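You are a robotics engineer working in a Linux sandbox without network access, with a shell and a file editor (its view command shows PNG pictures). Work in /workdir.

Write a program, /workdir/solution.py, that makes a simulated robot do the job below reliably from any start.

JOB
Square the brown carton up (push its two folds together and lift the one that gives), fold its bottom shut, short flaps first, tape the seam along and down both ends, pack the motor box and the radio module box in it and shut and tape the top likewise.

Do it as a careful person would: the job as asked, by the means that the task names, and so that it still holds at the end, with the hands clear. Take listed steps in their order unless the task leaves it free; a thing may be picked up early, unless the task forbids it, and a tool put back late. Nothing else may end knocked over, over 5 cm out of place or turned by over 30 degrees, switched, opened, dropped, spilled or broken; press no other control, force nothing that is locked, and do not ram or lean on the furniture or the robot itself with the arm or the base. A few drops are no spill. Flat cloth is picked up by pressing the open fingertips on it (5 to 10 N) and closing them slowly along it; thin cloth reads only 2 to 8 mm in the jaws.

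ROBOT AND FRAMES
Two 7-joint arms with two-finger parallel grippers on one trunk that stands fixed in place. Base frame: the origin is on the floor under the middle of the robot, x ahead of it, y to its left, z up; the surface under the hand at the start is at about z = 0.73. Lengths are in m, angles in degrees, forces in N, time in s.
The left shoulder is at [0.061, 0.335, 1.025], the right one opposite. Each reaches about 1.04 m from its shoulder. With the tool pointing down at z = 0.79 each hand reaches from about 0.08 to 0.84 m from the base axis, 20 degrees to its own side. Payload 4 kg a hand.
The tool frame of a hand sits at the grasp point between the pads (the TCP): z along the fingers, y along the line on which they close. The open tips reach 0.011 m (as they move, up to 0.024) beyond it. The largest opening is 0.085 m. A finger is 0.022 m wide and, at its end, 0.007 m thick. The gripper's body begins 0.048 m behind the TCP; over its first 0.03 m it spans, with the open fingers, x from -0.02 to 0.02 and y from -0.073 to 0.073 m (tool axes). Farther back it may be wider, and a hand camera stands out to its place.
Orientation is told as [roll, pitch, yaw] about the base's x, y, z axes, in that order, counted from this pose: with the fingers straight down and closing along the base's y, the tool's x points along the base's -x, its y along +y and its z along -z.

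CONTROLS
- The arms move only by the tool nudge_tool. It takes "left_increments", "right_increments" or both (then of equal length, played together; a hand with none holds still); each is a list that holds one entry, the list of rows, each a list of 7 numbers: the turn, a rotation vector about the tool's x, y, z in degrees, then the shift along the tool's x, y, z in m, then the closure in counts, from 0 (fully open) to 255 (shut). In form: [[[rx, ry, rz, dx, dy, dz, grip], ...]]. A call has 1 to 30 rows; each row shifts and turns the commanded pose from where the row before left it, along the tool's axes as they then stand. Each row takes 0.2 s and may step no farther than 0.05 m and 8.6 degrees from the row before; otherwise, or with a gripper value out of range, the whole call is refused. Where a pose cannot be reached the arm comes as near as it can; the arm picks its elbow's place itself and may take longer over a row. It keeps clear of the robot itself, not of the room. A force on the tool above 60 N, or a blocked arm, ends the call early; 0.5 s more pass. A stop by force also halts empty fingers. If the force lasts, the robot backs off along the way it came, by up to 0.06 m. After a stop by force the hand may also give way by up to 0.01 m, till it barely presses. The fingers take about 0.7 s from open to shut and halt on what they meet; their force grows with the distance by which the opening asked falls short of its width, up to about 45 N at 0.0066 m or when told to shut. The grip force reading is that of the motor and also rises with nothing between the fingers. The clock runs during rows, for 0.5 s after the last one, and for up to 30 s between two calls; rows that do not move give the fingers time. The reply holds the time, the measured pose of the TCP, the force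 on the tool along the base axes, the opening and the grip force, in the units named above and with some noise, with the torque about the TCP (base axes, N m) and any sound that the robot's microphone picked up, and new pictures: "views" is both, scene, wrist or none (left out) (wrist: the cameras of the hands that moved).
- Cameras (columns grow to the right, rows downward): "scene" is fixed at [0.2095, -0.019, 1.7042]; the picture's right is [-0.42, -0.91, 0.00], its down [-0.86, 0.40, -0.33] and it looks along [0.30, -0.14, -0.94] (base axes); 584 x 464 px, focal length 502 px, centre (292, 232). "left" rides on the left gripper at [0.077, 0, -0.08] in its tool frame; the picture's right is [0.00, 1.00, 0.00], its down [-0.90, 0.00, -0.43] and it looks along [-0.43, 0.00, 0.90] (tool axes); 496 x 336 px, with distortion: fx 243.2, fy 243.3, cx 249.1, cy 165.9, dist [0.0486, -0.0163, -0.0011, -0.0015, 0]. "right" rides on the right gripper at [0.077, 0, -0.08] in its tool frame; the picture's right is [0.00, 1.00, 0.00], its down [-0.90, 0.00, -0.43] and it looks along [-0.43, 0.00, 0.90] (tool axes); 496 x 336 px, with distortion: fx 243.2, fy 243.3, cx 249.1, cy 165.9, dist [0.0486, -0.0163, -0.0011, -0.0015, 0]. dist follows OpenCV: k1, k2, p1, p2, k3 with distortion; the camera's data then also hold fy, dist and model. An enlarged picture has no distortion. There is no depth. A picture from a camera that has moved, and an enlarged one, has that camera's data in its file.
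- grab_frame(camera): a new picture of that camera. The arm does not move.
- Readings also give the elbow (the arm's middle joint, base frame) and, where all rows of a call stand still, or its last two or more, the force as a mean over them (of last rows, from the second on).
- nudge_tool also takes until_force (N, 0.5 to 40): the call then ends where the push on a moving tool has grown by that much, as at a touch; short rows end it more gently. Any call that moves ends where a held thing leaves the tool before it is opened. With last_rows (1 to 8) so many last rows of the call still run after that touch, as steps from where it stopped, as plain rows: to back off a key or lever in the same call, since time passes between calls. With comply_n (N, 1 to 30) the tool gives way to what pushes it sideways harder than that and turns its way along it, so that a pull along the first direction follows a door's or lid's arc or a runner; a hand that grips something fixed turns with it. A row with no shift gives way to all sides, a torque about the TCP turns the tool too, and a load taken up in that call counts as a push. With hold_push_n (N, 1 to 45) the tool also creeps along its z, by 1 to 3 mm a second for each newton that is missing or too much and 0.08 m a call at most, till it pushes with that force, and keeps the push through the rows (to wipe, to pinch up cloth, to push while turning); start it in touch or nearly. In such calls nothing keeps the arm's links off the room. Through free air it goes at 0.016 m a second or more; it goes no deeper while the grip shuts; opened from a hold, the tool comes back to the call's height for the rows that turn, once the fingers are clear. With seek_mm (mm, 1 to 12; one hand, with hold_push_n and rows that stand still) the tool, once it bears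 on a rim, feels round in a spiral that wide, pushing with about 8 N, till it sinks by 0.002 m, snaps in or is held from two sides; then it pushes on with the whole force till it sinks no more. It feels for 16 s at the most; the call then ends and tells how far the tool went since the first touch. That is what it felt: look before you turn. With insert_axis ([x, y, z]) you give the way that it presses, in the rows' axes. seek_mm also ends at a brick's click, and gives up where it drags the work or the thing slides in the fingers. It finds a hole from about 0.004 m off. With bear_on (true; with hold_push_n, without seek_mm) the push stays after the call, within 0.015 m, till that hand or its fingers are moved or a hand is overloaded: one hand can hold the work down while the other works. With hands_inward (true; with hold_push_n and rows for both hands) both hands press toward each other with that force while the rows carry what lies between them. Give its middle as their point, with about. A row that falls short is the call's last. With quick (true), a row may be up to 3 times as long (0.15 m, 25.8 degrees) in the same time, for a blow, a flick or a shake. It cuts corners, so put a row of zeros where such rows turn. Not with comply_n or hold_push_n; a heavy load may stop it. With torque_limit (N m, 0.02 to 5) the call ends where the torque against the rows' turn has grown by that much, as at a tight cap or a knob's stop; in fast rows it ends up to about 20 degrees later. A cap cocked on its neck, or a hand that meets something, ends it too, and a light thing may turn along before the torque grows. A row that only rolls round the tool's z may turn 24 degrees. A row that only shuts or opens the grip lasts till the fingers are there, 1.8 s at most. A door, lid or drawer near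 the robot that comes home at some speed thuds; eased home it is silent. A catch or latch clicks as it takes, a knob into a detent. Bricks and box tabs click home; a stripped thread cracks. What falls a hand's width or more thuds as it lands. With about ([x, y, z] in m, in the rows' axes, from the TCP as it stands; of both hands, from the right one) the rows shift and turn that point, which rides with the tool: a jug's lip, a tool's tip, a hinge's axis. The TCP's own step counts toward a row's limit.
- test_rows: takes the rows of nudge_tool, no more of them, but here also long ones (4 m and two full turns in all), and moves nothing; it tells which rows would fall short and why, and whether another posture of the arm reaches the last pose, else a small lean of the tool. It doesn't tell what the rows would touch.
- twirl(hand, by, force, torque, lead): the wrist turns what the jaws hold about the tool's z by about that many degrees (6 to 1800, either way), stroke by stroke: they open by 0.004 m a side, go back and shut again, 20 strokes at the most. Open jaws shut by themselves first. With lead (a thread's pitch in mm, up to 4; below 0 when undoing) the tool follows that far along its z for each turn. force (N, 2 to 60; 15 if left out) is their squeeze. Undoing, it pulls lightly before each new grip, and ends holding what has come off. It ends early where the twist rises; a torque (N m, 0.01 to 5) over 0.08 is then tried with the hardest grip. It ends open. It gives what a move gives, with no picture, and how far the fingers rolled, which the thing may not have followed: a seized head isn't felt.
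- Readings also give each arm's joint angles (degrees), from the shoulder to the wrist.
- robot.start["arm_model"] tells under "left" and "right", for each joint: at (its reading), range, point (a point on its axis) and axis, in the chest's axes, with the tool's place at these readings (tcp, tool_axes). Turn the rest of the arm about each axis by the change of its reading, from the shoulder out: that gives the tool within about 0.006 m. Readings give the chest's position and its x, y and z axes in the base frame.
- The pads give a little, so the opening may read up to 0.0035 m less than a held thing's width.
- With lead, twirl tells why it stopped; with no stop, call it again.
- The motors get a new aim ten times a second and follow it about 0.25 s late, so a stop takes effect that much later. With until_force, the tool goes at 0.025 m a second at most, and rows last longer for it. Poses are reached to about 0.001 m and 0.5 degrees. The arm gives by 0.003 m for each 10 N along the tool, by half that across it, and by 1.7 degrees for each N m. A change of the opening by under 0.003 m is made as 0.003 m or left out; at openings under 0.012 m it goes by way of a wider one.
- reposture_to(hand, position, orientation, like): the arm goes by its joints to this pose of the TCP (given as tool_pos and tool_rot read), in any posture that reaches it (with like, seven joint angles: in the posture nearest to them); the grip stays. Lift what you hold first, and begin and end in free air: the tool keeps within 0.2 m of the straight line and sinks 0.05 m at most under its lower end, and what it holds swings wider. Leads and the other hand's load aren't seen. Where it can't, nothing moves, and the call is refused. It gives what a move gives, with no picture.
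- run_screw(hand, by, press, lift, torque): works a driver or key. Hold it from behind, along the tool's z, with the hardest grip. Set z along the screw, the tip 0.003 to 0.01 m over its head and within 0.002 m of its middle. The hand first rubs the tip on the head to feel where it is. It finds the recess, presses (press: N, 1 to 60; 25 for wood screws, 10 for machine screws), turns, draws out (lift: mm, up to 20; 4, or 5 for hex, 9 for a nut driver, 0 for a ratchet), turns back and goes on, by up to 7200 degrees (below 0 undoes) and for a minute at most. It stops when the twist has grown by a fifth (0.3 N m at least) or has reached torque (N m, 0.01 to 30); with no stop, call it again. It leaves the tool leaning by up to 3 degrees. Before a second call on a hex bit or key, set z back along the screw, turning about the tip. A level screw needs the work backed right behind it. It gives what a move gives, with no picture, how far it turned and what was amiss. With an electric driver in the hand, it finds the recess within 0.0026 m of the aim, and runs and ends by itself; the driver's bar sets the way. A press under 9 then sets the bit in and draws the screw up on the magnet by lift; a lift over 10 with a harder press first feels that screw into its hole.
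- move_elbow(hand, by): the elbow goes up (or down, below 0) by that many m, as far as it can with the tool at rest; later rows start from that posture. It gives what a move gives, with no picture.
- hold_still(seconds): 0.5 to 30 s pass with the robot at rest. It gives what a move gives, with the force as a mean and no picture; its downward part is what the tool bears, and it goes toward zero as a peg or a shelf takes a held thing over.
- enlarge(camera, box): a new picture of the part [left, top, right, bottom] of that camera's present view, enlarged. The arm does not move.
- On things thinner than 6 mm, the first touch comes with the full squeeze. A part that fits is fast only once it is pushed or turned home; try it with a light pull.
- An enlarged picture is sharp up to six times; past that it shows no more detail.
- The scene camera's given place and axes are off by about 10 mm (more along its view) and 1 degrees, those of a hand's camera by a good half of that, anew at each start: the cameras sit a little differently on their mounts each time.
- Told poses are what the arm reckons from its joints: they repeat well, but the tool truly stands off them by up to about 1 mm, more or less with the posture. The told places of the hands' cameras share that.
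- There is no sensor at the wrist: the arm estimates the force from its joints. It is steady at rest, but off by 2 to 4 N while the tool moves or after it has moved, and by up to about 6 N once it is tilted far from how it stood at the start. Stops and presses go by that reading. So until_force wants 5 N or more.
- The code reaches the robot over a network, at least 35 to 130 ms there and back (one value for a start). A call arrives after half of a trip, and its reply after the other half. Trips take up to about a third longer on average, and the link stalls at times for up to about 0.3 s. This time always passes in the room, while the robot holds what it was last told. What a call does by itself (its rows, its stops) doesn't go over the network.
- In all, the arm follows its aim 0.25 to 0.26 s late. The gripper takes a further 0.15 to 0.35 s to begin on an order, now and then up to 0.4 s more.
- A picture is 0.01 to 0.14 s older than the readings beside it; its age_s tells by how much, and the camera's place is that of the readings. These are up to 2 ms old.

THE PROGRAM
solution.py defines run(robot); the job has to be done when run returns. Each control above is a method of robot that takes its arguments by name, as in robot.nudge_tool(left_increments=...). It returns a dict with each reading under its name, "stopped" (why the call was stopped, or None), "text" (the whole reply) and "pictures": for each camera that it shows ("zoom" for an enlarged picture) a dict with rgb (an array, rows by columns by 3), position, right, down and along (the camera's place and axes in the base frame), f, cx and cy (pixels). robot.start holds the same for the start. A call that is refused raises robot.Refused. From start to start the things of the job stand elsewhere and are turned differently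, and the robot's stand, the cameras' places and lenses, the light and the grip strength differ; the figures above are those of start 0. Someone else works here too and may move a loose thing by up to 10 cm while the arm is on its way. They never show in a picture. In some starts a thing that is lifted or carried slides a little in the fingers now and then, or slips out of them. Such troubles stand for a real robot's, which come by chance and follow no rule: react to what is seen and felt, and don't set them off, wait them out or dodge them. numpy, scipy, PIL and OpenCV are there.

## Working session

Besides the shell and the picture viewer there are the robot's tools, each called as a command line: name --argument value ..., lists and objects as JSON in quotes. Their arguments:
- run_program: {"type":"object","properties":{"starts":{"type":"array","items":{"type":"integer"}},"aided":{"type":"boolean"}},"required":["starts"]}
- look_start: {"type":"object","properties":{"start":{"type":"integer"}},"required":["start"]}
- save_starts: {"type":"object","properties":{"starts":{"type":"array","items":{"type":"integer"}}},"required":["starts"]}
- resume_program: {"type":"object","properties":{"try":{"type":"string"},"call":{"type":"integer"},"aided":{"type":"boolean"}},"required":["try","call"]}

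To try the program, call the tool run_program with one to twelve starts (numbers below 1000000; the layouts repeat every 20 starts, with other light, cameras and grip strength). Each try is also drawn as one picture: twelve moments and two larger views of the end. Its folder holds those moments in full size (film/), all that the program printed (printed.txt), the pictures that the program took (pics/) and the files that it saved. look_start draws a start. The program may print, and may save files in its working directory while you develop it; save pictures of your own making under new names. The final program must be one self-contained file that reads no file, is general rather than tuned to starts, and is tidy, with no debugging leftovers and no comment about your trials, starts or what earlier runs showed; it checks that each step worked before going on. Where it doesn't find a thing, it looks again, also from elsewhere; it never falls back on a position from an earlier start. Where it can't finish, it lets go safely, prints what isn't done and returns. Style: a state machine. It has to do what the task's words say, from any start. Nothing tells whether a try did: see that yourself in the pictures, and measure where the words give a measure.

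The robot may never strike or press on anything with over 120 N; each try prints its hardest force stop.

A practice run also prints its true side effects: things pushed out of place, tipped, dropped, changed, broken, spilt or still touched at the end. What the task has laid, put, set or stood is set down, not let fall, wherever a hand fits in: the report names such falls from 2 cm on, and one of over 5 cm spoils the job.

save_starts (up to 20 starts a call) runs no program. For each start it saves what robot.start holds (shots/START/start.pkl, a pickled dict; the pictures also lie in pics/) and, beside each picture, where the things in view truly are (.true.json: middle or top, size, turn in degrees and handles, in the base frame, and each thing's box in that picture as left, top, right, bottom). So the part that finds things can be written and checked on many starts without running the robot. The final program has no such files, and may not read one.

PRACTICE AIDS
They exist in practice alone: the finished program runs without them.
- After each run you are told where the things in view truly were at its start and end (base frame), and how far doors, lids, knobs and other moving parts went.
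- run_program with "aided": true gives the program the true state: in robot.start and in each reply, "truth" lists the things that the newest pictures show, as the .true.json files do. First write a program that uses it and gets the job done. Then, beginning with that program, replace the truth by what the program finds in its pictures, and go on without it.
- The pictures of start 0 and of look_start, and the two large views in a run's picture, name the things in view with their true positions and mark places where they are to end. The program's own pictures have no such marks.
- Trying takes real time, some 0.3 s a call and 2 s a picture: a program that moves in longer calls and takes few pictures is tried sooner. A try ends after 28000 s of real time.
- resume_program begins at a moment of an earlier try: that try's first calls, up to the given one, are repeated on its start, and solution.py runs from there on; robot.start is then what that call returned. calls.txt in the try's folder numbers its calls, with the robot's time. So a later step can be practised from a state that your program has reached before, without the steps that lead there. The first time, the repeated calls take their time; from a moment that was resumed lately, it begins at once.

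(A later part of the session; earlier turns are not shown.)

```bash
cd /workdir; ls; wc -l src/*.py; cat src/a_head.py src/b_arms.py
```

```text
__pycache__
b.sh
bak
dev
last.sh
mk.sh
mont.py
pics
runs
shots
solution.py
src
start0
tools.py
view
  108 src/a_head.py
  257 src/b_arms.py
  203 src/c_vision.py
  219 src/d_models.py
  115 src/e_poses.py
  184 src/f_bench.py
  518 src/g_job.py
 1604 total
"""Erect a carton, tape its bottom, pack two boxes in it and tape its top.

The job is a state machine (class Job). Each state looks at what it will handle, acts,
checks the outcome and names the next state. Things are located by fitting simple solids to
their outlines in the pictures of the hand cameras. Lengths are in m, angles in degrees.
"""
import collections
import itertools
import math
import re
from enum import Enum, auto
from typing import Callable, NamedTuple

import cv2
import numpy as np
from scipy.optimize import least_squares
from scipy.spatial.transform import Rotation

X, Y, Z = np.eye(3)
SIDE = {"left": 1, "right": -1}
TABLE = 0.73


class Setback(Exception):
    """A step went wrong in a way that another try may mend."""


# ------------------------------------------------------------------------------- geometry

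def vec(*values):
    return np.array(values, float)


def unit(v):
    return v / np.linalg.norm(v)


def sind(angle):
    return np.sin(np.radians(angle))


def cosd(angle):
    return np.cos(np.radians(angle))


def wrap(angle, period=360):
    return (angle + period / 2) % period - period / 2


def heading(angle):
    return vec(cosd(angle), sind(angle), 0)


def bearing(v):
    return math.degrees(math.atan2(v[1], v[0]))


def at_height(point, z):
    return vec(point[0], point[1], z)


def spin(axis, angle):
    return Rotation.from_rotvec(unit(axis) * angle, degrees=True).as_matrix()


def frame(z, x):
    """Axes with this z, and with their x as near to the given one as can be."""
    z = unit(z)
    x = unit(x - z * (x @ z))
    return np.column_stack([x, np.cross(z, x), z])


def turn_between(start, end):
    """The rotation vector, in the axes of start, that turns them into end."""
    return Rotation.from_matrix(start.T @ end).as_rotvec(degrees=True)


def turned(axes, rotation_vector):
    return axes @ Rotation.from_rotvec(rotation_vector, degrees=True).as_matrix()


class Place(NamedTuple):
    """A point with level axes: e points along the yaw, n to the left of it."""
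    centre: np.ndarray
    yaw: float

    @property
    def e(self):
        return heading(self.yaw)

    @property
    def n(self):
        return heading(self.yaw + 90)

    def at(self, along, across, up=0.0):
        return self.centre + along * self.e + across * self.n + up * Z

    def local(self, points):
        return (points - self.centre) @ spin(Z, self.yaw)

    def level(self, z):
        return Place(at_height(self.centre, z), self.yaw)

    def near(self, other, distance, angle):
        return (np.linalg.norm((self.centre - other.centre)[:2]) < distance
                and abs(wrap(self.yaw - other.yaw)) < angle)


# ----------------------------------------------------------------------------------- arms

OPEN, SHUT = 0.0853, 0.0
UPPER_ARM, FOREARM, HAND = 0.4207, 0.3145, 0.3095
NEAREST_WRIST, FARTHEST_WRIST, LEAST_LEAN = 0.27, 0.715, 12
TOOL_AT_REST = np.diag([-1.0, 1.0, -1.0])
CAMERA_IN_TOOL = vec(0.077, 0, -0.08)
BACK_AND_UP = unit(Z - X)


class Pose(NamedTuple):
    """The grasp point of a hand, the tool's axes and the opening of the jaws."""
    point: np.ndarray
    axes: np.ndarray
    width: float

    @property
    def wrist(self):
        return self.point - HAND * self.axes[:, 2]

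    def shifted(self, shift):
        return self._replace(point=self.point + shift)

    def level(self, z):
        return self._replace(point=at_height(self.point, z))

    def opened(self, width):
        return self._replace(width=width)


def fingertip(width):
    """How far the fingertips reach beyond the grasp point at this opening."""
    return math.sqrt(0.057 ** 2 - (width / 2 - 0.006) ** 2) - 0.0327


def leaning(out, lean=0.0):
    """Fingers down, with the camera on the side out and the wrist leaning that way."""
    return frame(-Z * cosd(lean) - out * sind(lean), out)


def touching(point, normal, axes, width):
    """The pose whose fingertips just touch a surface at this point."""
    stand_off = 0.011 * abs(axes[:, 0] @ normal) + (width / 2 + 0.007) * abs(axes[:, 1] @ normal)
    return Pose(point + stand_off * normal - fingertip(width) * axes[:, 2], axes, width)


def viewing(target, out, slant, distance, squint=12):
    """The pose whose camera sees the target, clear of the fingers, from the side out."""
    axes = leaning(out, slant - squint)
    eye = target + distance * (out * sind(slant) + Z * cosd(slant))
    return Pose(eye - axes @ CAMERA_IN_TOOL, axes, OPEN)


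def elbow_for(wrist):
    """The highest place of the elbow for a place of the wrist, both counted from the shoulder."""
    reach = np.linalg.norm(wrist, axis=-1, keepdims=True)
    line = wrist / reach
    along = np.clip((UPPER_ARM ** 2 - FOREARM ** 2 + reach ** 2) / (2 * reach), 0, UPPER_ARM)
    return along * line + (Z - line[..., 2:] * line) * np.sqrt((UPPER_ARM ** 2 - along ** 2) / (1 - line[..., 2:] ** 2))


def both(poses_of):
    return {hand: poses_of(hand) for hand in SIDE}


class Arms:
    """Turns poses into rows, follows the robot's replies and plans moves through free air."""

    def __init__(self, robot):
        self.robot = robot
        self.reading = robot.start
        self.shoulder = both(lambda hand: vec(*robot.start["chest position"])
                             + robot.start["arm_model"][hand]["point"][1])
        self.aim = both(self.measured)
        self.carrying = {}  # for each hand that holds a thing, the pose in which to put it back
        self.astray = set()  # the hands that a stop may have left with other aims than these
        self.heard = []
        self.evasion = lambda hand, pose: 0.0

    def measured(self, hand):
        turn = Rotation.from_euler("xyz", self.reading[hand + "_tool_rot"], degrees=True)
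        return Pose(vec(*self.reading[hand + "_tool_pos"]), turn.as_matrix() @ TOOL_AT_REST,
                    self.reading[hand + "_grip_width"])

    def force(self, hand):
        return vec(*self.reading[hand + "_ft_force"])

    def lag(self, hand):
        """How far the hand stands off its aim."""
        return self.measured(hand).point - self.aim[hand].point

    def reach(self, hand, pose):
        return np.linalg.norm(pose.wrist - self.shoulder[hand])

    def within_reach(self, hand, pose):
        """The pose, moved until the arm neither stretches nor folds to its end."""
        wrist = pose.wrist - self.shoulder[hand]
        return pose.shifted(unit(wrist) * np.clip(np.linalg.norm(wrist), NEAREST_WRIST, FARTHEST_WRIST) - wrist)

    def at_ease(self, hand, pose, share=1.0):
        """The pose, moved outward until the upper arm does not stand on end, or by a share of that."""
        wrist = pose.wrist - self.shoulder[hand]
        elbow_out, elbow_up = UPPER_ARM * sind(LEAST_LEAN), UPPER_ARM * cosd(LEAST_LEAN)
        least = elbow_out + math.sqrt(max(0, FOREARM ** 2 - (wrist[2] - elbow_up) ** 2))
        outward = at_height(wrist, 0) * max(0, least / np.linalg.norm(wrist[:2]) - 1)
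        return self.within_reach(hand, pose.shifted(share * outward))

    def move(self, paths, step=0.04, turn=8.0, rest=0, touch=None):
        """Take each hand through its poses, in step; tell whether a touch ended the move."""
        rows = self._rows({hand: path if isinstance(path, list) else [path]
                           for hand, path in paths.items()}, step, turn)
        rows += rows[-1:] * rest
        limits = {"until_force": touch} if touch else {}
        for _ in range(len(rows) + 10):
            self._play(rows[:30], limits)
            stop, aims = self.reading["stopped"], dict(self.aim)
            shortfall = re.search(r"short by ([\d.]+) m and ([\d.]+) degrees", self.reading["text"])
            if not stop and not shortfall:
                rows = rows[30:]
                if not rows:
                    return False
                continue
            self._aim_as_measured(*SIDE)
            self.astray = set(SIDE)
            if not stop:
                if float(shortfall[1]) > 0.004 or float(shortfall[2]) > 2:
                    raise Setback("an arm could not follow its path")
                rows = rows[29:] or rows[-1:]
                if len(rows) == 1:
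                    return False
            elif "held thing left" in stop:
                if self.carrying.pop(re.search(r"(left|right) hand", stop)[1], None):
                    raise Setback("a thing slipped out of the fingers")
                rows = rows[int(re.search(r"row (\d+)", stop)[1]) - 1:]
            elif touch:
                return True
            else:
                raise Setback("an arm was stopped: " + stop)
            rows = self._rows(both(lambda hand: [row.get(hand, aims[hand]) for row in rows]),
                              1.01 * step, 1.01 * turn)
        raise Setback("a move was interrupted again and again")

    def sweep(self, paths, step, turn, rest=0):
        """A long move, made in parts between which the elbows are kept up."""
        rows = self._rows(paths, step, turn)
        rows += rows[-1:] * rest
        for part in np.array_split(range(len(rows)), math.ceil(len(rows) / (7 if step > 0.01 else 12))):
            self.move(paths_of([rows[index] for index in part]), 1.01 * step, 1.01 * turn)
            self.raise_elbows(*paths)

    def grip(self, hand, width):
        self.move({hand: self.aim[hand].opened(width)}, rest=3)
        return self.measured(hand).width

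    def travel(self, goals):
        """Go to each goal through free air, rolling the tool the way round that the wrist allows."""
        paths = {}
        for hand, goal in goals.items():
            path = self._way(hand, self.within_reach(hand, goal))
            needed = vec(*(self.evasion(hand, pose) for pose in path))
            ramps = needed - 0.025 * np.abs(np.arange(len(path)) - np.arange(len(path))[:, None])
            paths[hand] = [self.within_reach(hand, pose.shifted(way * BACK_AND_UP))
                           for pose, way in zip(path, ramps.max(axis=1))]
        self.sweep(paths, step=0.048, turn=8.4)
        for hand in self.astray.intersection(paths):
            self.move({hand: paths[hand][-1]}, rest=2)
            self._aim_as_measured(hand)
            self.move({hand: paths[hand][-1]})
            self.astray.discard(hand)

    def raise_elbows(self, *hands):
        """Swing up each elbow that has drifted aside, about the line from its shoulder to its wrist."""
        for hand in hands:
            line = frame(self.aim[hand].wrist - self.shoulder[hand], Z)
            if abs(bearing((vec(*self.reading[hand + "_elbow"]) - self.shoulder[hand]) @ line)) > 15:
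                self.reading = self.robot.move_elbow(hand=hand, by=0.3)

    def tangled(self, hand):
        """Whether the arm has wound itself far from the posture that the moves are planned for."""
        joints = vec(*self.reading[hand + "_joint angles"])
        return joints[1] < -10 or joints[5] < 0 or np.abs(joints[[0, 2]]).max() > 120

    def untangle(self, hand):
        pose = self.aim[hand]
        self.reading = self.robot.reposture_to(
            hand=hand, position=pose.point.tolist(),
            orientation=Rotation.from_matrix(pose.axes @ TOOL_AT_REST).as_euler("xyz", degrees=True).tolist(),
            like=(self.posture(hand, pose) * np.resize([SIDE[hand], 1], 7)).tolist())

    def rise(self, height, hands=SIDE):
        """Lift the hands straight up, where they are lower than this."""
        self.move({hand: self.within_reach(hand, self.aim[hand].level(max(height, self.aim[hand].point[2])))
                   for hand in hands}, step=0.025)

    def _aim_as_measured(self, *hands):
        self.aim = self.aim | {hand: self.measured(hand).opened(self.aim[hand].width) for hand in hands}

    def _rows(self, paths, step, turn):
        rows, last = [], {hand: self.aim[hand] for hand in paths}
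        for index in range(max(map(len, paths.values()))):
            goal = {hand: path[min(index, len(path) - 1)] for hand, path in paths.items()}
            shifts = {hand: goal[hand].point - last[hand].point for hand in paths}
            turns = {hand: turn_between(last[hand].axes, goal[hand].axes) for hand in paths}
            count = math.ceil(max(0.5, *(np.linalg.norm(shifts[hand]) / step for hand in paths),
                                  *(np.linalg.norm(turns[hand]) / turn for hand in paths)))
            for share in np.arange(1, count + 1) / count:
                rows.append({hand: Pose(last[hand].point + share * shifts[hand],
                                        turned(last[hand].axes, share * turns[hand]),
                                        goal[hand].width) for hand in paths})
            last = goal
        return rows

    def _play(self, rows, limits):
        increments, aim = {hand: [] for hand in rows[0]}, dict(self.aim)
        for row in rows:
            for hand, pose in row.items():
                last = aim[hand]
                aim[hand] = pose = pose.opened(last.width) if hand in self.carrying else pose
                increments[hand].append(turn_between(last.axes, pose.axes).tolist()
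                                        + ((pose.point - last.point) @ last.axes).tolist()
                                        + [int(np.clip(round(255 * (1 - pose.width / OPEN)), 0, 255))])
        self.reading = self.robot.nudge_tool(
            **{hand + "_increments": [steps] for hand, steps in increments.items()}, **limits)
        self.aim = aim
        for sounds in re.findall(r"^heard: (.*)", self.reading["text"], re.M):
            self.heard += sounds.split(", ")

    def posture(self, hand, pose):
        """The joint angles for a pose with the elbow up, counted as for the left arm."""
        wrist = self.within_reach(hand, pose).wrist - self.shoulder[hand]
        elbow = elbow_for(wrist)
        upper, fore = frame(elbow, wrist), frame(wrist - elbow, -elbow)
        tool = pose.axes @ np.diag([-1.0, -1.0, 1.0])
        first, last = (Rotation.from_matrix(turn).as_euler("ZYZ", degrees=True)
                       for turn in (upper, fore.T @ tool))
        return vec(-first[0], first[1], first[2], np.linalg.norm(turn_between(upper, fore)), *last)

    def _way(self, hand, goal, count=24):
        start = self.aim[hand]
        axis = np.cross(start.axes[:, 2], goal.axes[:, 2]) + 1e-9 * X
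        swing = math.degrees(math.acos(np.clip(start.axes[:, 2] @ goal.axes[:, 2], -1, 1)))
        roll = turn_between(spin(axis, swing) @ start.axes, goal.axes)[2]

        def poses(total_roll, number):
            return [self.at_ease(hand, Pose(
                start.point + share * (goal.point - start.point),
                spin(axis, share * swing) @ start.axes @ spin(Z, share * total_roll), goal.width),
                min(1, 5 * share, 5 - 5 * share)) for share in np.linspace(0, 1, number + 1)]

        rolls = np.unwrap([self.posture(hand, pose)[6] for pose in poses(roll, count)], period=360)
        now = SIDE[hand] * self.reading[hand + "_joint angles"][6]
        end = now + wrap(rolls[0] - now) / 2 + rolls[-1] - rolls[0]
        roll -= 360 * round(end / 360)
        distance = np.linalg.norm(goal.point - start.point)
        return poses(roll, math.ceil(max(1, math.hypot(roll, swing) / 7.9, distance / 0.039)))[1:]
```

```bash
cd /workdir; cat src/c_vision.py src/d_models.py
```

```text
# --------------------------------------------------------------------------------- vision

# Ranges of log(red / green) and log(green / blue), with the table taken as white.
COLOURS = {
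    "card": ((0.11, 0.33), (0.16, 0.52)),
    "tape": ((0.33, 0.51), (0.40, 0.80)),
    "roll": ((0.30, 0.52), (0.52, 1.20)),
    "orange": ((0.49, 0.80), (0.48, 1.20)),
    "red": ((0.40, 2.00), (-0.15, 0.22)),
    "green": ((-0.80, -0.07), (-0.04, 0.40)),
    "blue": ((-0.90, -0.04), (-1.20, -0.14)),
}
# Spread of a camera's error: shift (3), turn (3) and the pixels by which dark things look wider.
CAMERA_SPREAD = vec(0.005, 0.005, 0.006, 0.6, 0.6, 0.6, 0.3)
GOOD_FIT, POOR_FIT = 0.6, 0.3


class Camera:
    """What has been learnt about one hand camera: its white and the error of its mount."""

    def __init__(self, picture):
        rgb = cv2.GaussianBlur(picture["rgb"].astype(np.float32), (0, 0), 1.5).reshape(-1, 3) + 4
        grey = np.abs(np.diff(np.log(rgb), axis=1)).max(axis=1) < 0.2
        bright = rgb.sum(axis=1) > np.median(rgb[grey].sum(axis=1))
        self.white = np.median(rgb[grey & bright], axis=0)
        self.error = np.zeros(7)


class View:
    """One picture, free of distortion and colour cast, with the pose it was taken from."""

    def __init__(self, picture, camera):
        self.camera = camera
        self.focal = vec(picture["f"], picture.get("fy", picture["f"]))
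        self.middle = vec(picture["cx"], picture["cy"]) - 0.5
        self.position = vec(*picture["position"])
        self.axes = frame(vec(*picture["along"]), vec(*picture["right"]))
        matrix = np.vstack([np.column_stack([np.diag(self.focal), self.middle]), Z])
        rgb = cv2.undistort(picture["rgb"], matrix, vec(*picture.get("dist", [0] * 5)))
        self.rgb = (rgb.astype(np.float32) + 4) / camera.white
        self.size = vec(*rgb.shape[1::-1])
        smooth = cv2.GaussianBlur(self.rgb, (0, 0), 0.8)
        self.chroma = -np.diff(np.log(smooth), axis=2)
        self.light = smooth.mean(axis=2)
        fingers = (np.abs(self.chroma).max(axis=2) < 0.14) & (self.light < 0.5)
        fingers[:int(0.58 * len(rgb))] = False
        self.hidden = cv2.dilate((fingers | (rgb.max(axis=2) == 0)).astype(np.uint8), np.ones((5, 5)))

    def mask(self, colours):
        found = np.zeros(self.light.shape, bool)
        for colour in colours:
            low, high = np.transpose(COLOURS[colour])
            found |= ((self.chroma > low) & (self.chroma < high)).all(axis=2)
        return cv2.morphologyEx((found & (self.light > 0.1)).astype(np.uint8), cv2.MORPH_OPEN,
                                np.ones((3, 3)))

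    def _true(self):
        error = self.camera.error
        return self.position + self.axes @ error[:3], turned(self.axes, error[3:6])

    def project(self, points):
        position, axes = self._true()
        seen = (points - position) @ axes
        return seen[..., :2] / np.maximum(seen[..., 2:], 0.01) * self.focal + self.middle

    def rays(self, pixels):
        position, axes = self._true()
        return position, np.column_stack([(pixels - self.middle) / self.focal, np.ones(len(pixels))]) @ axes.T

    def on_level(self, pixels, z):
        position, rays = self.rays(pixels)
        return position + rays * (z - position[2]) / np.minimum(rays[:, 2:], -0.01)

    def sample(self, image, pixels, outside=0.0):
        """Values of an image at these pixels, which may lie between its own."""
        grid = pixels.reshape(-1, pixels.shape[-2], 2).astype(np.float32)
        values = cv2.remap(image.astype(np.float32), grid, None, cv2.INTER_LINEAR, borderValue=outside)
        return values.reshape(pixels.shape[:-1] + image.shape[2:])

    def patches(self, colours, z):
        """Middle and area, on the level z, of each patch of these colours, largest first."""
        found = []
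        joined = cv2.morphologyEx(self.mask(colours), cv2.MORPH_CLOSE, np.ones((5, 5)))
        for contour in cv2.findContours(joined, cv2.RETR_EXTERNAL, cv2.CHAIN_APPROX_SIMPLE)[0]:
            rim = self.on_level(contour[:, 0].astype(float), z)[:, :2].astype(np.float32)
            moments = cv2.moments(rim)
            if moments["m00"] > 1e-4 and np.abs(rim).max() < 1.3:
                found.append(Patch(moments["m00"], vec(moments["m10"] / moments["m00"],
                                                       moments["m01"] / moments["m00"], z), rim))
        return sorted(found, key=lambda patch: -patch.area)


class Patch(NamedTuple):
    area: float
    middle: np.ndarray
    rim: np.ndarray


class Outline:
    """Points on the outline of convex solids in one view, each tied to two of their corners."""

    def __init__(self, view, solids, spacing=4.0):
        self.view = view
        cover = np.zeros(view.light.shape, np.uint8)
        ends, shares, normals, first = [], [], [], 0
        for solid in solids:
            pixels = view.project(solid).clip(-3000, 3000)
            hull = cv2.convexHull(pixels.astype(np.float32), returnPoints=False)[:, 0]
            cv2.fillConvexPoly(cover, np.round(pixels[hull] * 16).astype(np.int32), 1, shift=4)
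            for start, end in zip(hull, np.roll(hull, -1)):
                edge = pixels[end] - pixels[start]
                count = round(min(np.linalg.norm(edge), 600) / spacing)
                if count:
                    ends += [(first + start, first + end)] * count
                    shares += list((np.arange(count) + 0.5) / count)
                    normals += [unit(vec(edge[1], -edge[0]))] * count
            first += len(solid)
        self.ends = np.array(ends, int).reshape(-1, 2)
        self.shares, self.normals = np.array(shares)[:, None], np.array(normals).reshape(-1, 2)
        self.pixels = self._project(solids)
        if len(ends):
            beyond = self.pixels[:, None] + self.normals[:, None] * vec(2.5, 4.5)[:, None]
            self._keep((view.sample(cover, beyond) + view.sample(view.hidden, beyond, 1)).max(axis=1) < 0.3)

    def _project(self, solids):
        corners = np.vstack(solids)[self.ends]
        return self.view.project(corners[:, 0] + self.shares * (corners[:, 1] - corners[:, 0]))

    def _keep(self, kept):
        self.ends, self.shares = self.ends[kept], self.shares[kept]
        self.normals, self.pixels = self.normals[kept], self.pixels[kept]

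    def snap(self, mask, reach):
        """Move each point to the nearby rim of the mask; drop those that find none."""
        if not len(self.pixels):
            return
        steps = np.arange(-reach - 3, reach + 3.25, 0.5)
        inside = self.view.sample(mask, self.pixels[:, None] + self.normals[:, None] * steps[:, None])
        windows = np.lib.stride_tricks.sliding_window_view(inside, 13, axis=1)
        fall = windows @ np.sign(np.arange(6, -7, -1)) / 6
        best = np.argmax(fall - 0.15 * np.abs(steps[6:-6]) / reach, axis=1)
        self.pixels = self.pixels + self.normals * steps[6:-6][best, None]
        steps = np.arange(-2.75, 3, 0.5)
        colours = self.view.sample(self.view.rgb, self.pixels[:, None] + self.normals[:, None] * steps[:, None])
        slope = np.einsum("ijk,ik->ij", np.diff(colours, axis=1), colours[:, -1] - colours[:, 0])
        weights = (slope / (slope.max(axis=1, keepdims=True) + 1e-9)).clip(0.5, 1) - 0.499
        self.pixels += self.normals * (weights @ (steps[1:] - 0.25) / weights.sum(axis=1))[:, None]
        self._keep(fall.max(axis=1) > 0.65)

    def misses(self, solids):
        return np.sum((self._project(solids) - self.pixels) * self.normals, axis=1) + self.view.camera.error[6]


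def search(views, colours, shape, centre, yaws, radius):
    """The place on a grid at which the corners of the shape fall best on these colours."""
    corners = np.vstack(shape)
    corners = np.vstack([corners, (corners + np.roll(corners, 1, axis=0)) / 2])
    corners = corners[np.linspace(0, len(corners) - 1, min(len(corners), 90)).astype(int)]
    steps = np.linspace(-radius, radius, 2 * math.ceil(radius / 0.008) + 1)
    centres = centre + np.array([(x, y, 0) for x in steps for y in steps])
    gaps = [cv2.distanceTransform(1 - view.mask(colours), cv2.DIST_L2, 3).clip(0, 15) for view in views]
    gaps = [np.where(view.hidden, np.minimum(gap, 3), gap) for view, gap in zip(views, gaps)]
    costs = np.array([sum(view.sample(gap, view.project(centres[:, None] + corners @ spin(Z, yaw).T), 4)
                          for view, gap in zip(views, gaps)).mean(axis=1) for yaw in yaws])
    turn, index = np.unravel_index(costs.argmin(), costs.shape)
    return Place(centres[index], yaws[turn])


def fit(views, colours, solids_of, guess, spread, calibrate=False):
    """Fit solids_of(values) to the views; give the values and the share of the outline that fits.

    With calibrate, the errors of the views' cameras are fitted along with the values.
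    """
    cameras = list(dict.fromkeys(view.camera for view in views)) if calibrate else []
    masks = [view.mask(colours) for view in views]
    prior = np.concatenate([guess] + [np.zeros(7)] * len(cameras))
    spread = np.concatenate([spread] + [CAMERA_SPREAD] * len(cameras))
    state = (np.concatenate([guess] + [camera.error for camera in cameras]) - prior) / spread

    def solids(state):
        values = prior + state * spread
        for camera, error in zip(cameras, values[len(guess):].reshape(-1, 7)):
            camera.error = error
        return solids_of(values[:len(guess)])

    def misses(state):
        now = solids(state)
        return np.concatenate([outline.misses(now) for outline in outlines])

    def costs(state):
        scaled = misses(state) * 5 / reach
        return np.concatenate([reach / 12 * np.sign(scaled) * np.sqrt(np.log1p(scaled ** 2)), state])

    for reach in (14, 10, 6, 4, 3):
        outlines = [Outline(view, solids(state)) for view in views]
        expected = sum(len(outline.pixels) for outline in outlines)
        for outline, mask in zip(outlines, masks):
            outline.snap(mask, reach)
        state = least_squares(costs, state, max_nfev=10).x
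    good = np.sum(np.abs(misses(state)) < 1.6)
    return (prior + state * spread)[:len(guess)], good / max(expected, 25)


# --------------------------------------------------------------------------------- things

CARD = 0.0035
HALF_LENGTH, HALF_WIDTH, HALF_HEIGHT = 0.1, 0.07, 0.05
FLAP = 0.071
# From the middle of the carton's height to the creases of its long and short flaps.
LONG_CREASE, SHORT_CREASE = 0.0485, 0.0445
# Height of the carton's middle and of its upper end, upright and upside down.
MIDDLE = {True: HALF_HEIGHT, False: LONG_CREASE + FLAP}
TOP = {upright: TABLE + middle + HALF_HEIGHT for upright, middle in MIDDLE.items()}
BOXES = {"radio module box": ("green", (0.095, 0.052, 0.032)),
         "motor box": ("blue", (0.056, 0.056, 0.04))}
# The tape gun's own axes: x along its handle toward the roller, z toward the side that it lies on.
GUN_GRIP_HEIGHT, GUN_HANDLE_WIDTH = 0.029, 0.02
ROLL, ROLL_RADIUS = vec(0.083, -0.028, 0), 0.055
ROLLER, ROLLER_RADIUS = vec(0.1885, 0.0335, 0), 0.012
CORNER_SIGNS = np.array([(x, y, z) for x in (-1, 1) for y in (-1, 1) for z in (-1, 1)])


class Kind(NamedTuple):
    """A thing in one of its states: its colours, and its solids as they depend on some angles."""
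    name: str
    colours: tuple
    shape: Callable
    angles: tuple = ()
    yaws: range = range(-90, 90, 5)


class Sighting(NamedTuple):
    kind: Kind
    place: Place
    angles: np.ndarray
    score: float

    @property
    def solids(self):
        return placed(self.kind.shape(*self.angles), self.place)


def block(middle, *half_edges):
    return middle + CORNER_SIGNS @ np.array(half_edges)


def placed(shape, place):
    axes = spin(Z, place.yaw)
    return [solid @ axes.T + place.centre for solid in shape]


def carton_panels(shear, upper=(0, 0, 0, 0), lower=0):
    """Walls and flaps around the z axis; upper and lower are the angles of the flaps.

    The walls come in the order right, far, left, near. A square carton has a shear of 90.
    """
    length, width = HALF_LENGTH * X, HALF_WIDTH * heading(shear)
    panels = []
    for index, (middle, half) in enumerate(((-width, length), (length, width),
                                            (width, -length), (-length, -width))):
        out = unit(vec(half[1], -half[0], 0))
        middle = middle + CARD / 2 * out
        crease = SHORT_CREASE if index % 2 else LONG_CREASE
        panels.append(block(middle, half, CARD / 2 * out, crease * Z))
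        for up, angle in ((Z, upper[index]), (-Z, lower)):
            flap = FLAP / 2 * (up * cosd(angle) - out * sind(angle))
            panels.append(block(middle + crease * up + flap, half - CARD * unit(half), flap,
                                CARD / 2 * (out * cosd(angle) + up * sind(angle))))
    return panels


def flat_shape():
    """The carton as it comes: x from fold to fold, with the short panel on top at -x."""
    axes = np.column_stack([X, Z, -Y])
    return [panel @ axes.T + (CARD + HALF_WIDTH * sind(2)) * Z for panel in carton_panels(2)]


def tube_shape(shear):
    """The opened carton on a short wall, with x along the tube; at a low shear it leans to +y."""
    axes = np.column_stack([Z, Y, -X]) @ spin(Z, 90 - shear)
    return [panel @ axes.T + (CARD + HALF_LENGTH * sind(shear)) * Z for panel in carton_panels(shear)]


def standing(upright, long_flaps, short_flaps):
    """The carton on its shut bottom or upside down, with each upper flap at any of its angles."""
    def shape(*flaps):
        return [panel + MIDDLE[upright] * Z for panel in carton_panels(90, flaps, 90 * upright)]
    return [Kind("upright carton" if upright else "upturned carton", ("card", "tape"), shape, flaps)
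            for flaps in itertools.product(long_flaps, short_flaps, repeat=2)]


def gun_shape():
    """The red parts of the tape gun: the hub of its roll and its handle."""
    hub = np.array([vec(ROLL[0], -ROLL[1], 0.0535) + 0.037 * heading(angle)
                    for angle in range(0, 360, 15)])
    return [hub, block(vec(-0.0415, 0, 0.028), 0.0635 * X, GUN_HANDLE_WIDTH / 2 * Y, 0.0135 * Z)]


def box_kinds(name):
    """The box on each of its faces, with its longer side along x."""
    colour, (length, width, height) = BOXES[name]
    sizes = dict.fromkeys([(length, width, height), (length, height, width), (width, height, length)])
    return [Kind(name, (colour,), lambda size=size: [block(size[2] / 2 * Z, *np.diag(size) / 2)])
            for size in sizes]


FLAT = Kind("flat carton", ("card",), flat_shape)
TUBE = Kind("opened carton", ("card",), tube_shape, (90,))
GUN = Kind("tape gun", ("red",), gun_shape, yaws=range(-180, 180, 5))


def refine(views, kind, place, calibrate=False):
    """The sighting that fits the views best, starting from this place."""
    def place_of(values):
        return Place(vec(values[0], values[1], place.centre[2]), values[2])

    values, score = fit(views, kind.colours,
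                        lambda values: placed(kind.shape(*values[3:]), place_of(values)),
                        vec(*place.centre[:2], place.yaw, *kind.angles),
                        vec(0.03, 0.03, 10, *[8] * len(kind.angles)), calibrate)
    return Sighting(kind, place_of(values), values[3:], score)


def recognise(views, kinds, place, radius=0.13):
    """The best sighting of any of these kinds, at this place or else within the radius."""
    def best(sightings):
        return max(sightings, key=lambda sighting: sighting.score)

    sighting = best(refine(views, kind, place) for kind in kinds)
    if sighting.score < 0.8:
        sighting = best([sighting] + [refine(views, kind, search(
            views, kind.colours, kind.shape(*kind.angles), place.centre, kind.yaws, radius)) for kind in kinds[:3]])
    return refine(views, FLAT, flat_by_slits(views, sighting.place)) if sighting.kind is FLAT else sighting


def spot(views, kind):
    """Roughly where the views agree on a patch of the thing's colour and size."""
    corners = np.vstack(kind.shape(*kind.angles))
    area = cv2.contourArea(cv2.convexHull(corners[:, :2].astype(np.float32)))
    patches = [patch for view in views for patch in view.patches(kind.colours, TABLE + corners[:, 2].mean())
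               if 0.15 * area < patch.area < 5 * area and patch.middle[0] > 0.18]
    if not patches:
        raise Setback(f"the {kind.name} was not found")
    middles, areas = np.array([patch.middle for patch in patches]), vec(*(patch.area for patch in patches))
    votes = np.minimum(areas, area) * (np.linalg.norm(middles - middles[:, None], axis=2) < 0.7 * area ** 0.5)
    return Place(at_height(np.average(middles, axis=0, weights=votes[votes.sum(axis=1).argmax()]), TABLE), 0)


def flat_by_slits(views, place):
    """Of the two yaws at which a flat carton fits, the one at which its slits look darkest."""
    def brightness(place):
        slits = np.array([[place.at(along, side * across, 0.011) for side in (1, -1)
                           for across in np.linspace(0.06, 0.11, 8)]
                          for along in np.arange(-0.045, -0.015, 0.001)])
        return sum(view.sample(view.light, view.project(slits), 1).mean(axis=1).min() for view in views)
    return min((Place(place.centre, wrap(place.yaw + turn + 90) - 90) for turn in (0, 180)), key=brightness)


def still_there(views, sighting):
    """Whether the views show the thing's outline where it was sighted."""
    expected = found = 0
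    for view in views:
        outline = Outline(view, sighting.solids)
        expected += len(outline.pixels)
        distance = np.linalg.norm(view.position - np.vstack(sighting.solids), axis=1).min()
        outline.snap(view.mask(sighting.kind.colours), round(0.007 * view.focal[0] / max(distance, 0.1)))
        found += len(outline.pixels)
    return (found + 10) / (expected + 10) > 0.65


class Seat(NamedTuple):
    """How the gun sits in the hand: how far it has slid, and by what angle its nose has drooped."""
    slide: np.ndarray
    droop: float

    def moved(self, points):
        return points @ spin(Y, self.droop) + self.slide

    def hand(self, gun):
        """The pose of the hand that holds the gun in this pose."""
        axes = gun.axes @ spin(Y, self.droop)
        return Pose(gun.point - axes @ self.slide, axes, gun.width)


# Pads that lie aslant on the front end of the handle let the roller press hardest.
GUN_SEAT = Seat(vec(-0.006, 0, 0.001), -12)


def seat_of_gun(view, hand):
    """The gun's seat, going by a view from the camera of the hand that holds it in this pose."""
    shape = [(solid - GUN_GRIP_HEIGHT * Z) * (1, -1, -1) for solid in gun_shape()]

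    def solids(values):
        return [hand.point + Seat(values[:3], values[3]).moved(solid) @ hand.axes.T for solid in shape]

    values, score = max((fit([view], GUN.colours, solids, vec(*GUN_SEAT.slide + slide * X, GUN_SEAT.droop + droop),
                             vec(0.006, 0.002, 0.003, 20))
                         for slide in (0, -0.006, 0.006) for droop in range(-8, 40, 4)), key=lambda found: found[1])
    if score < POOR_FIT:
        raise Setback("the tape gun does not sit in the hand")
    return Seat(values[:3], values[3])


def contents(views, carton):
    """For each box that the views show in the open carton, its place along it."""
    places = {name: carton.local(patch.middle) for name, (colour, _) in BOXES.items() for view in views
              for patch in view.patches((colour,), TABLE + 0.04)[:1] if patch.area > 0.0008}
    return {name: along for name, (along, across, _) in places.items()
            if abs(along) < HALF_LENGTH and abs(across) < HALF_WIDTH}


def bare_share(views, points, normal, aside):
    """The share of these points on a face that look no more tan than the card aside of them."""
    gains = [np.full(len(points), np.nan)]
    for view in views:
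        if unit(view.position - points.mean(axis=0)) @ normal > 0.2:
            pixels = view.project(points + np.outer([-1, -0.25, 0.25, 1], aside)[:, None])
            tan = np.where(view.sample(view.hidden, pixels, 1) > 0, np.nan, view.sample(view.chroma, pixels).sum(axis=2))
            gains.append(np.fmax(tan[1], tan[2]) - np.fmin(tan[0], tan[3]))
    return np.mean(np.fmax.reduce(gains) < 0.08)
```

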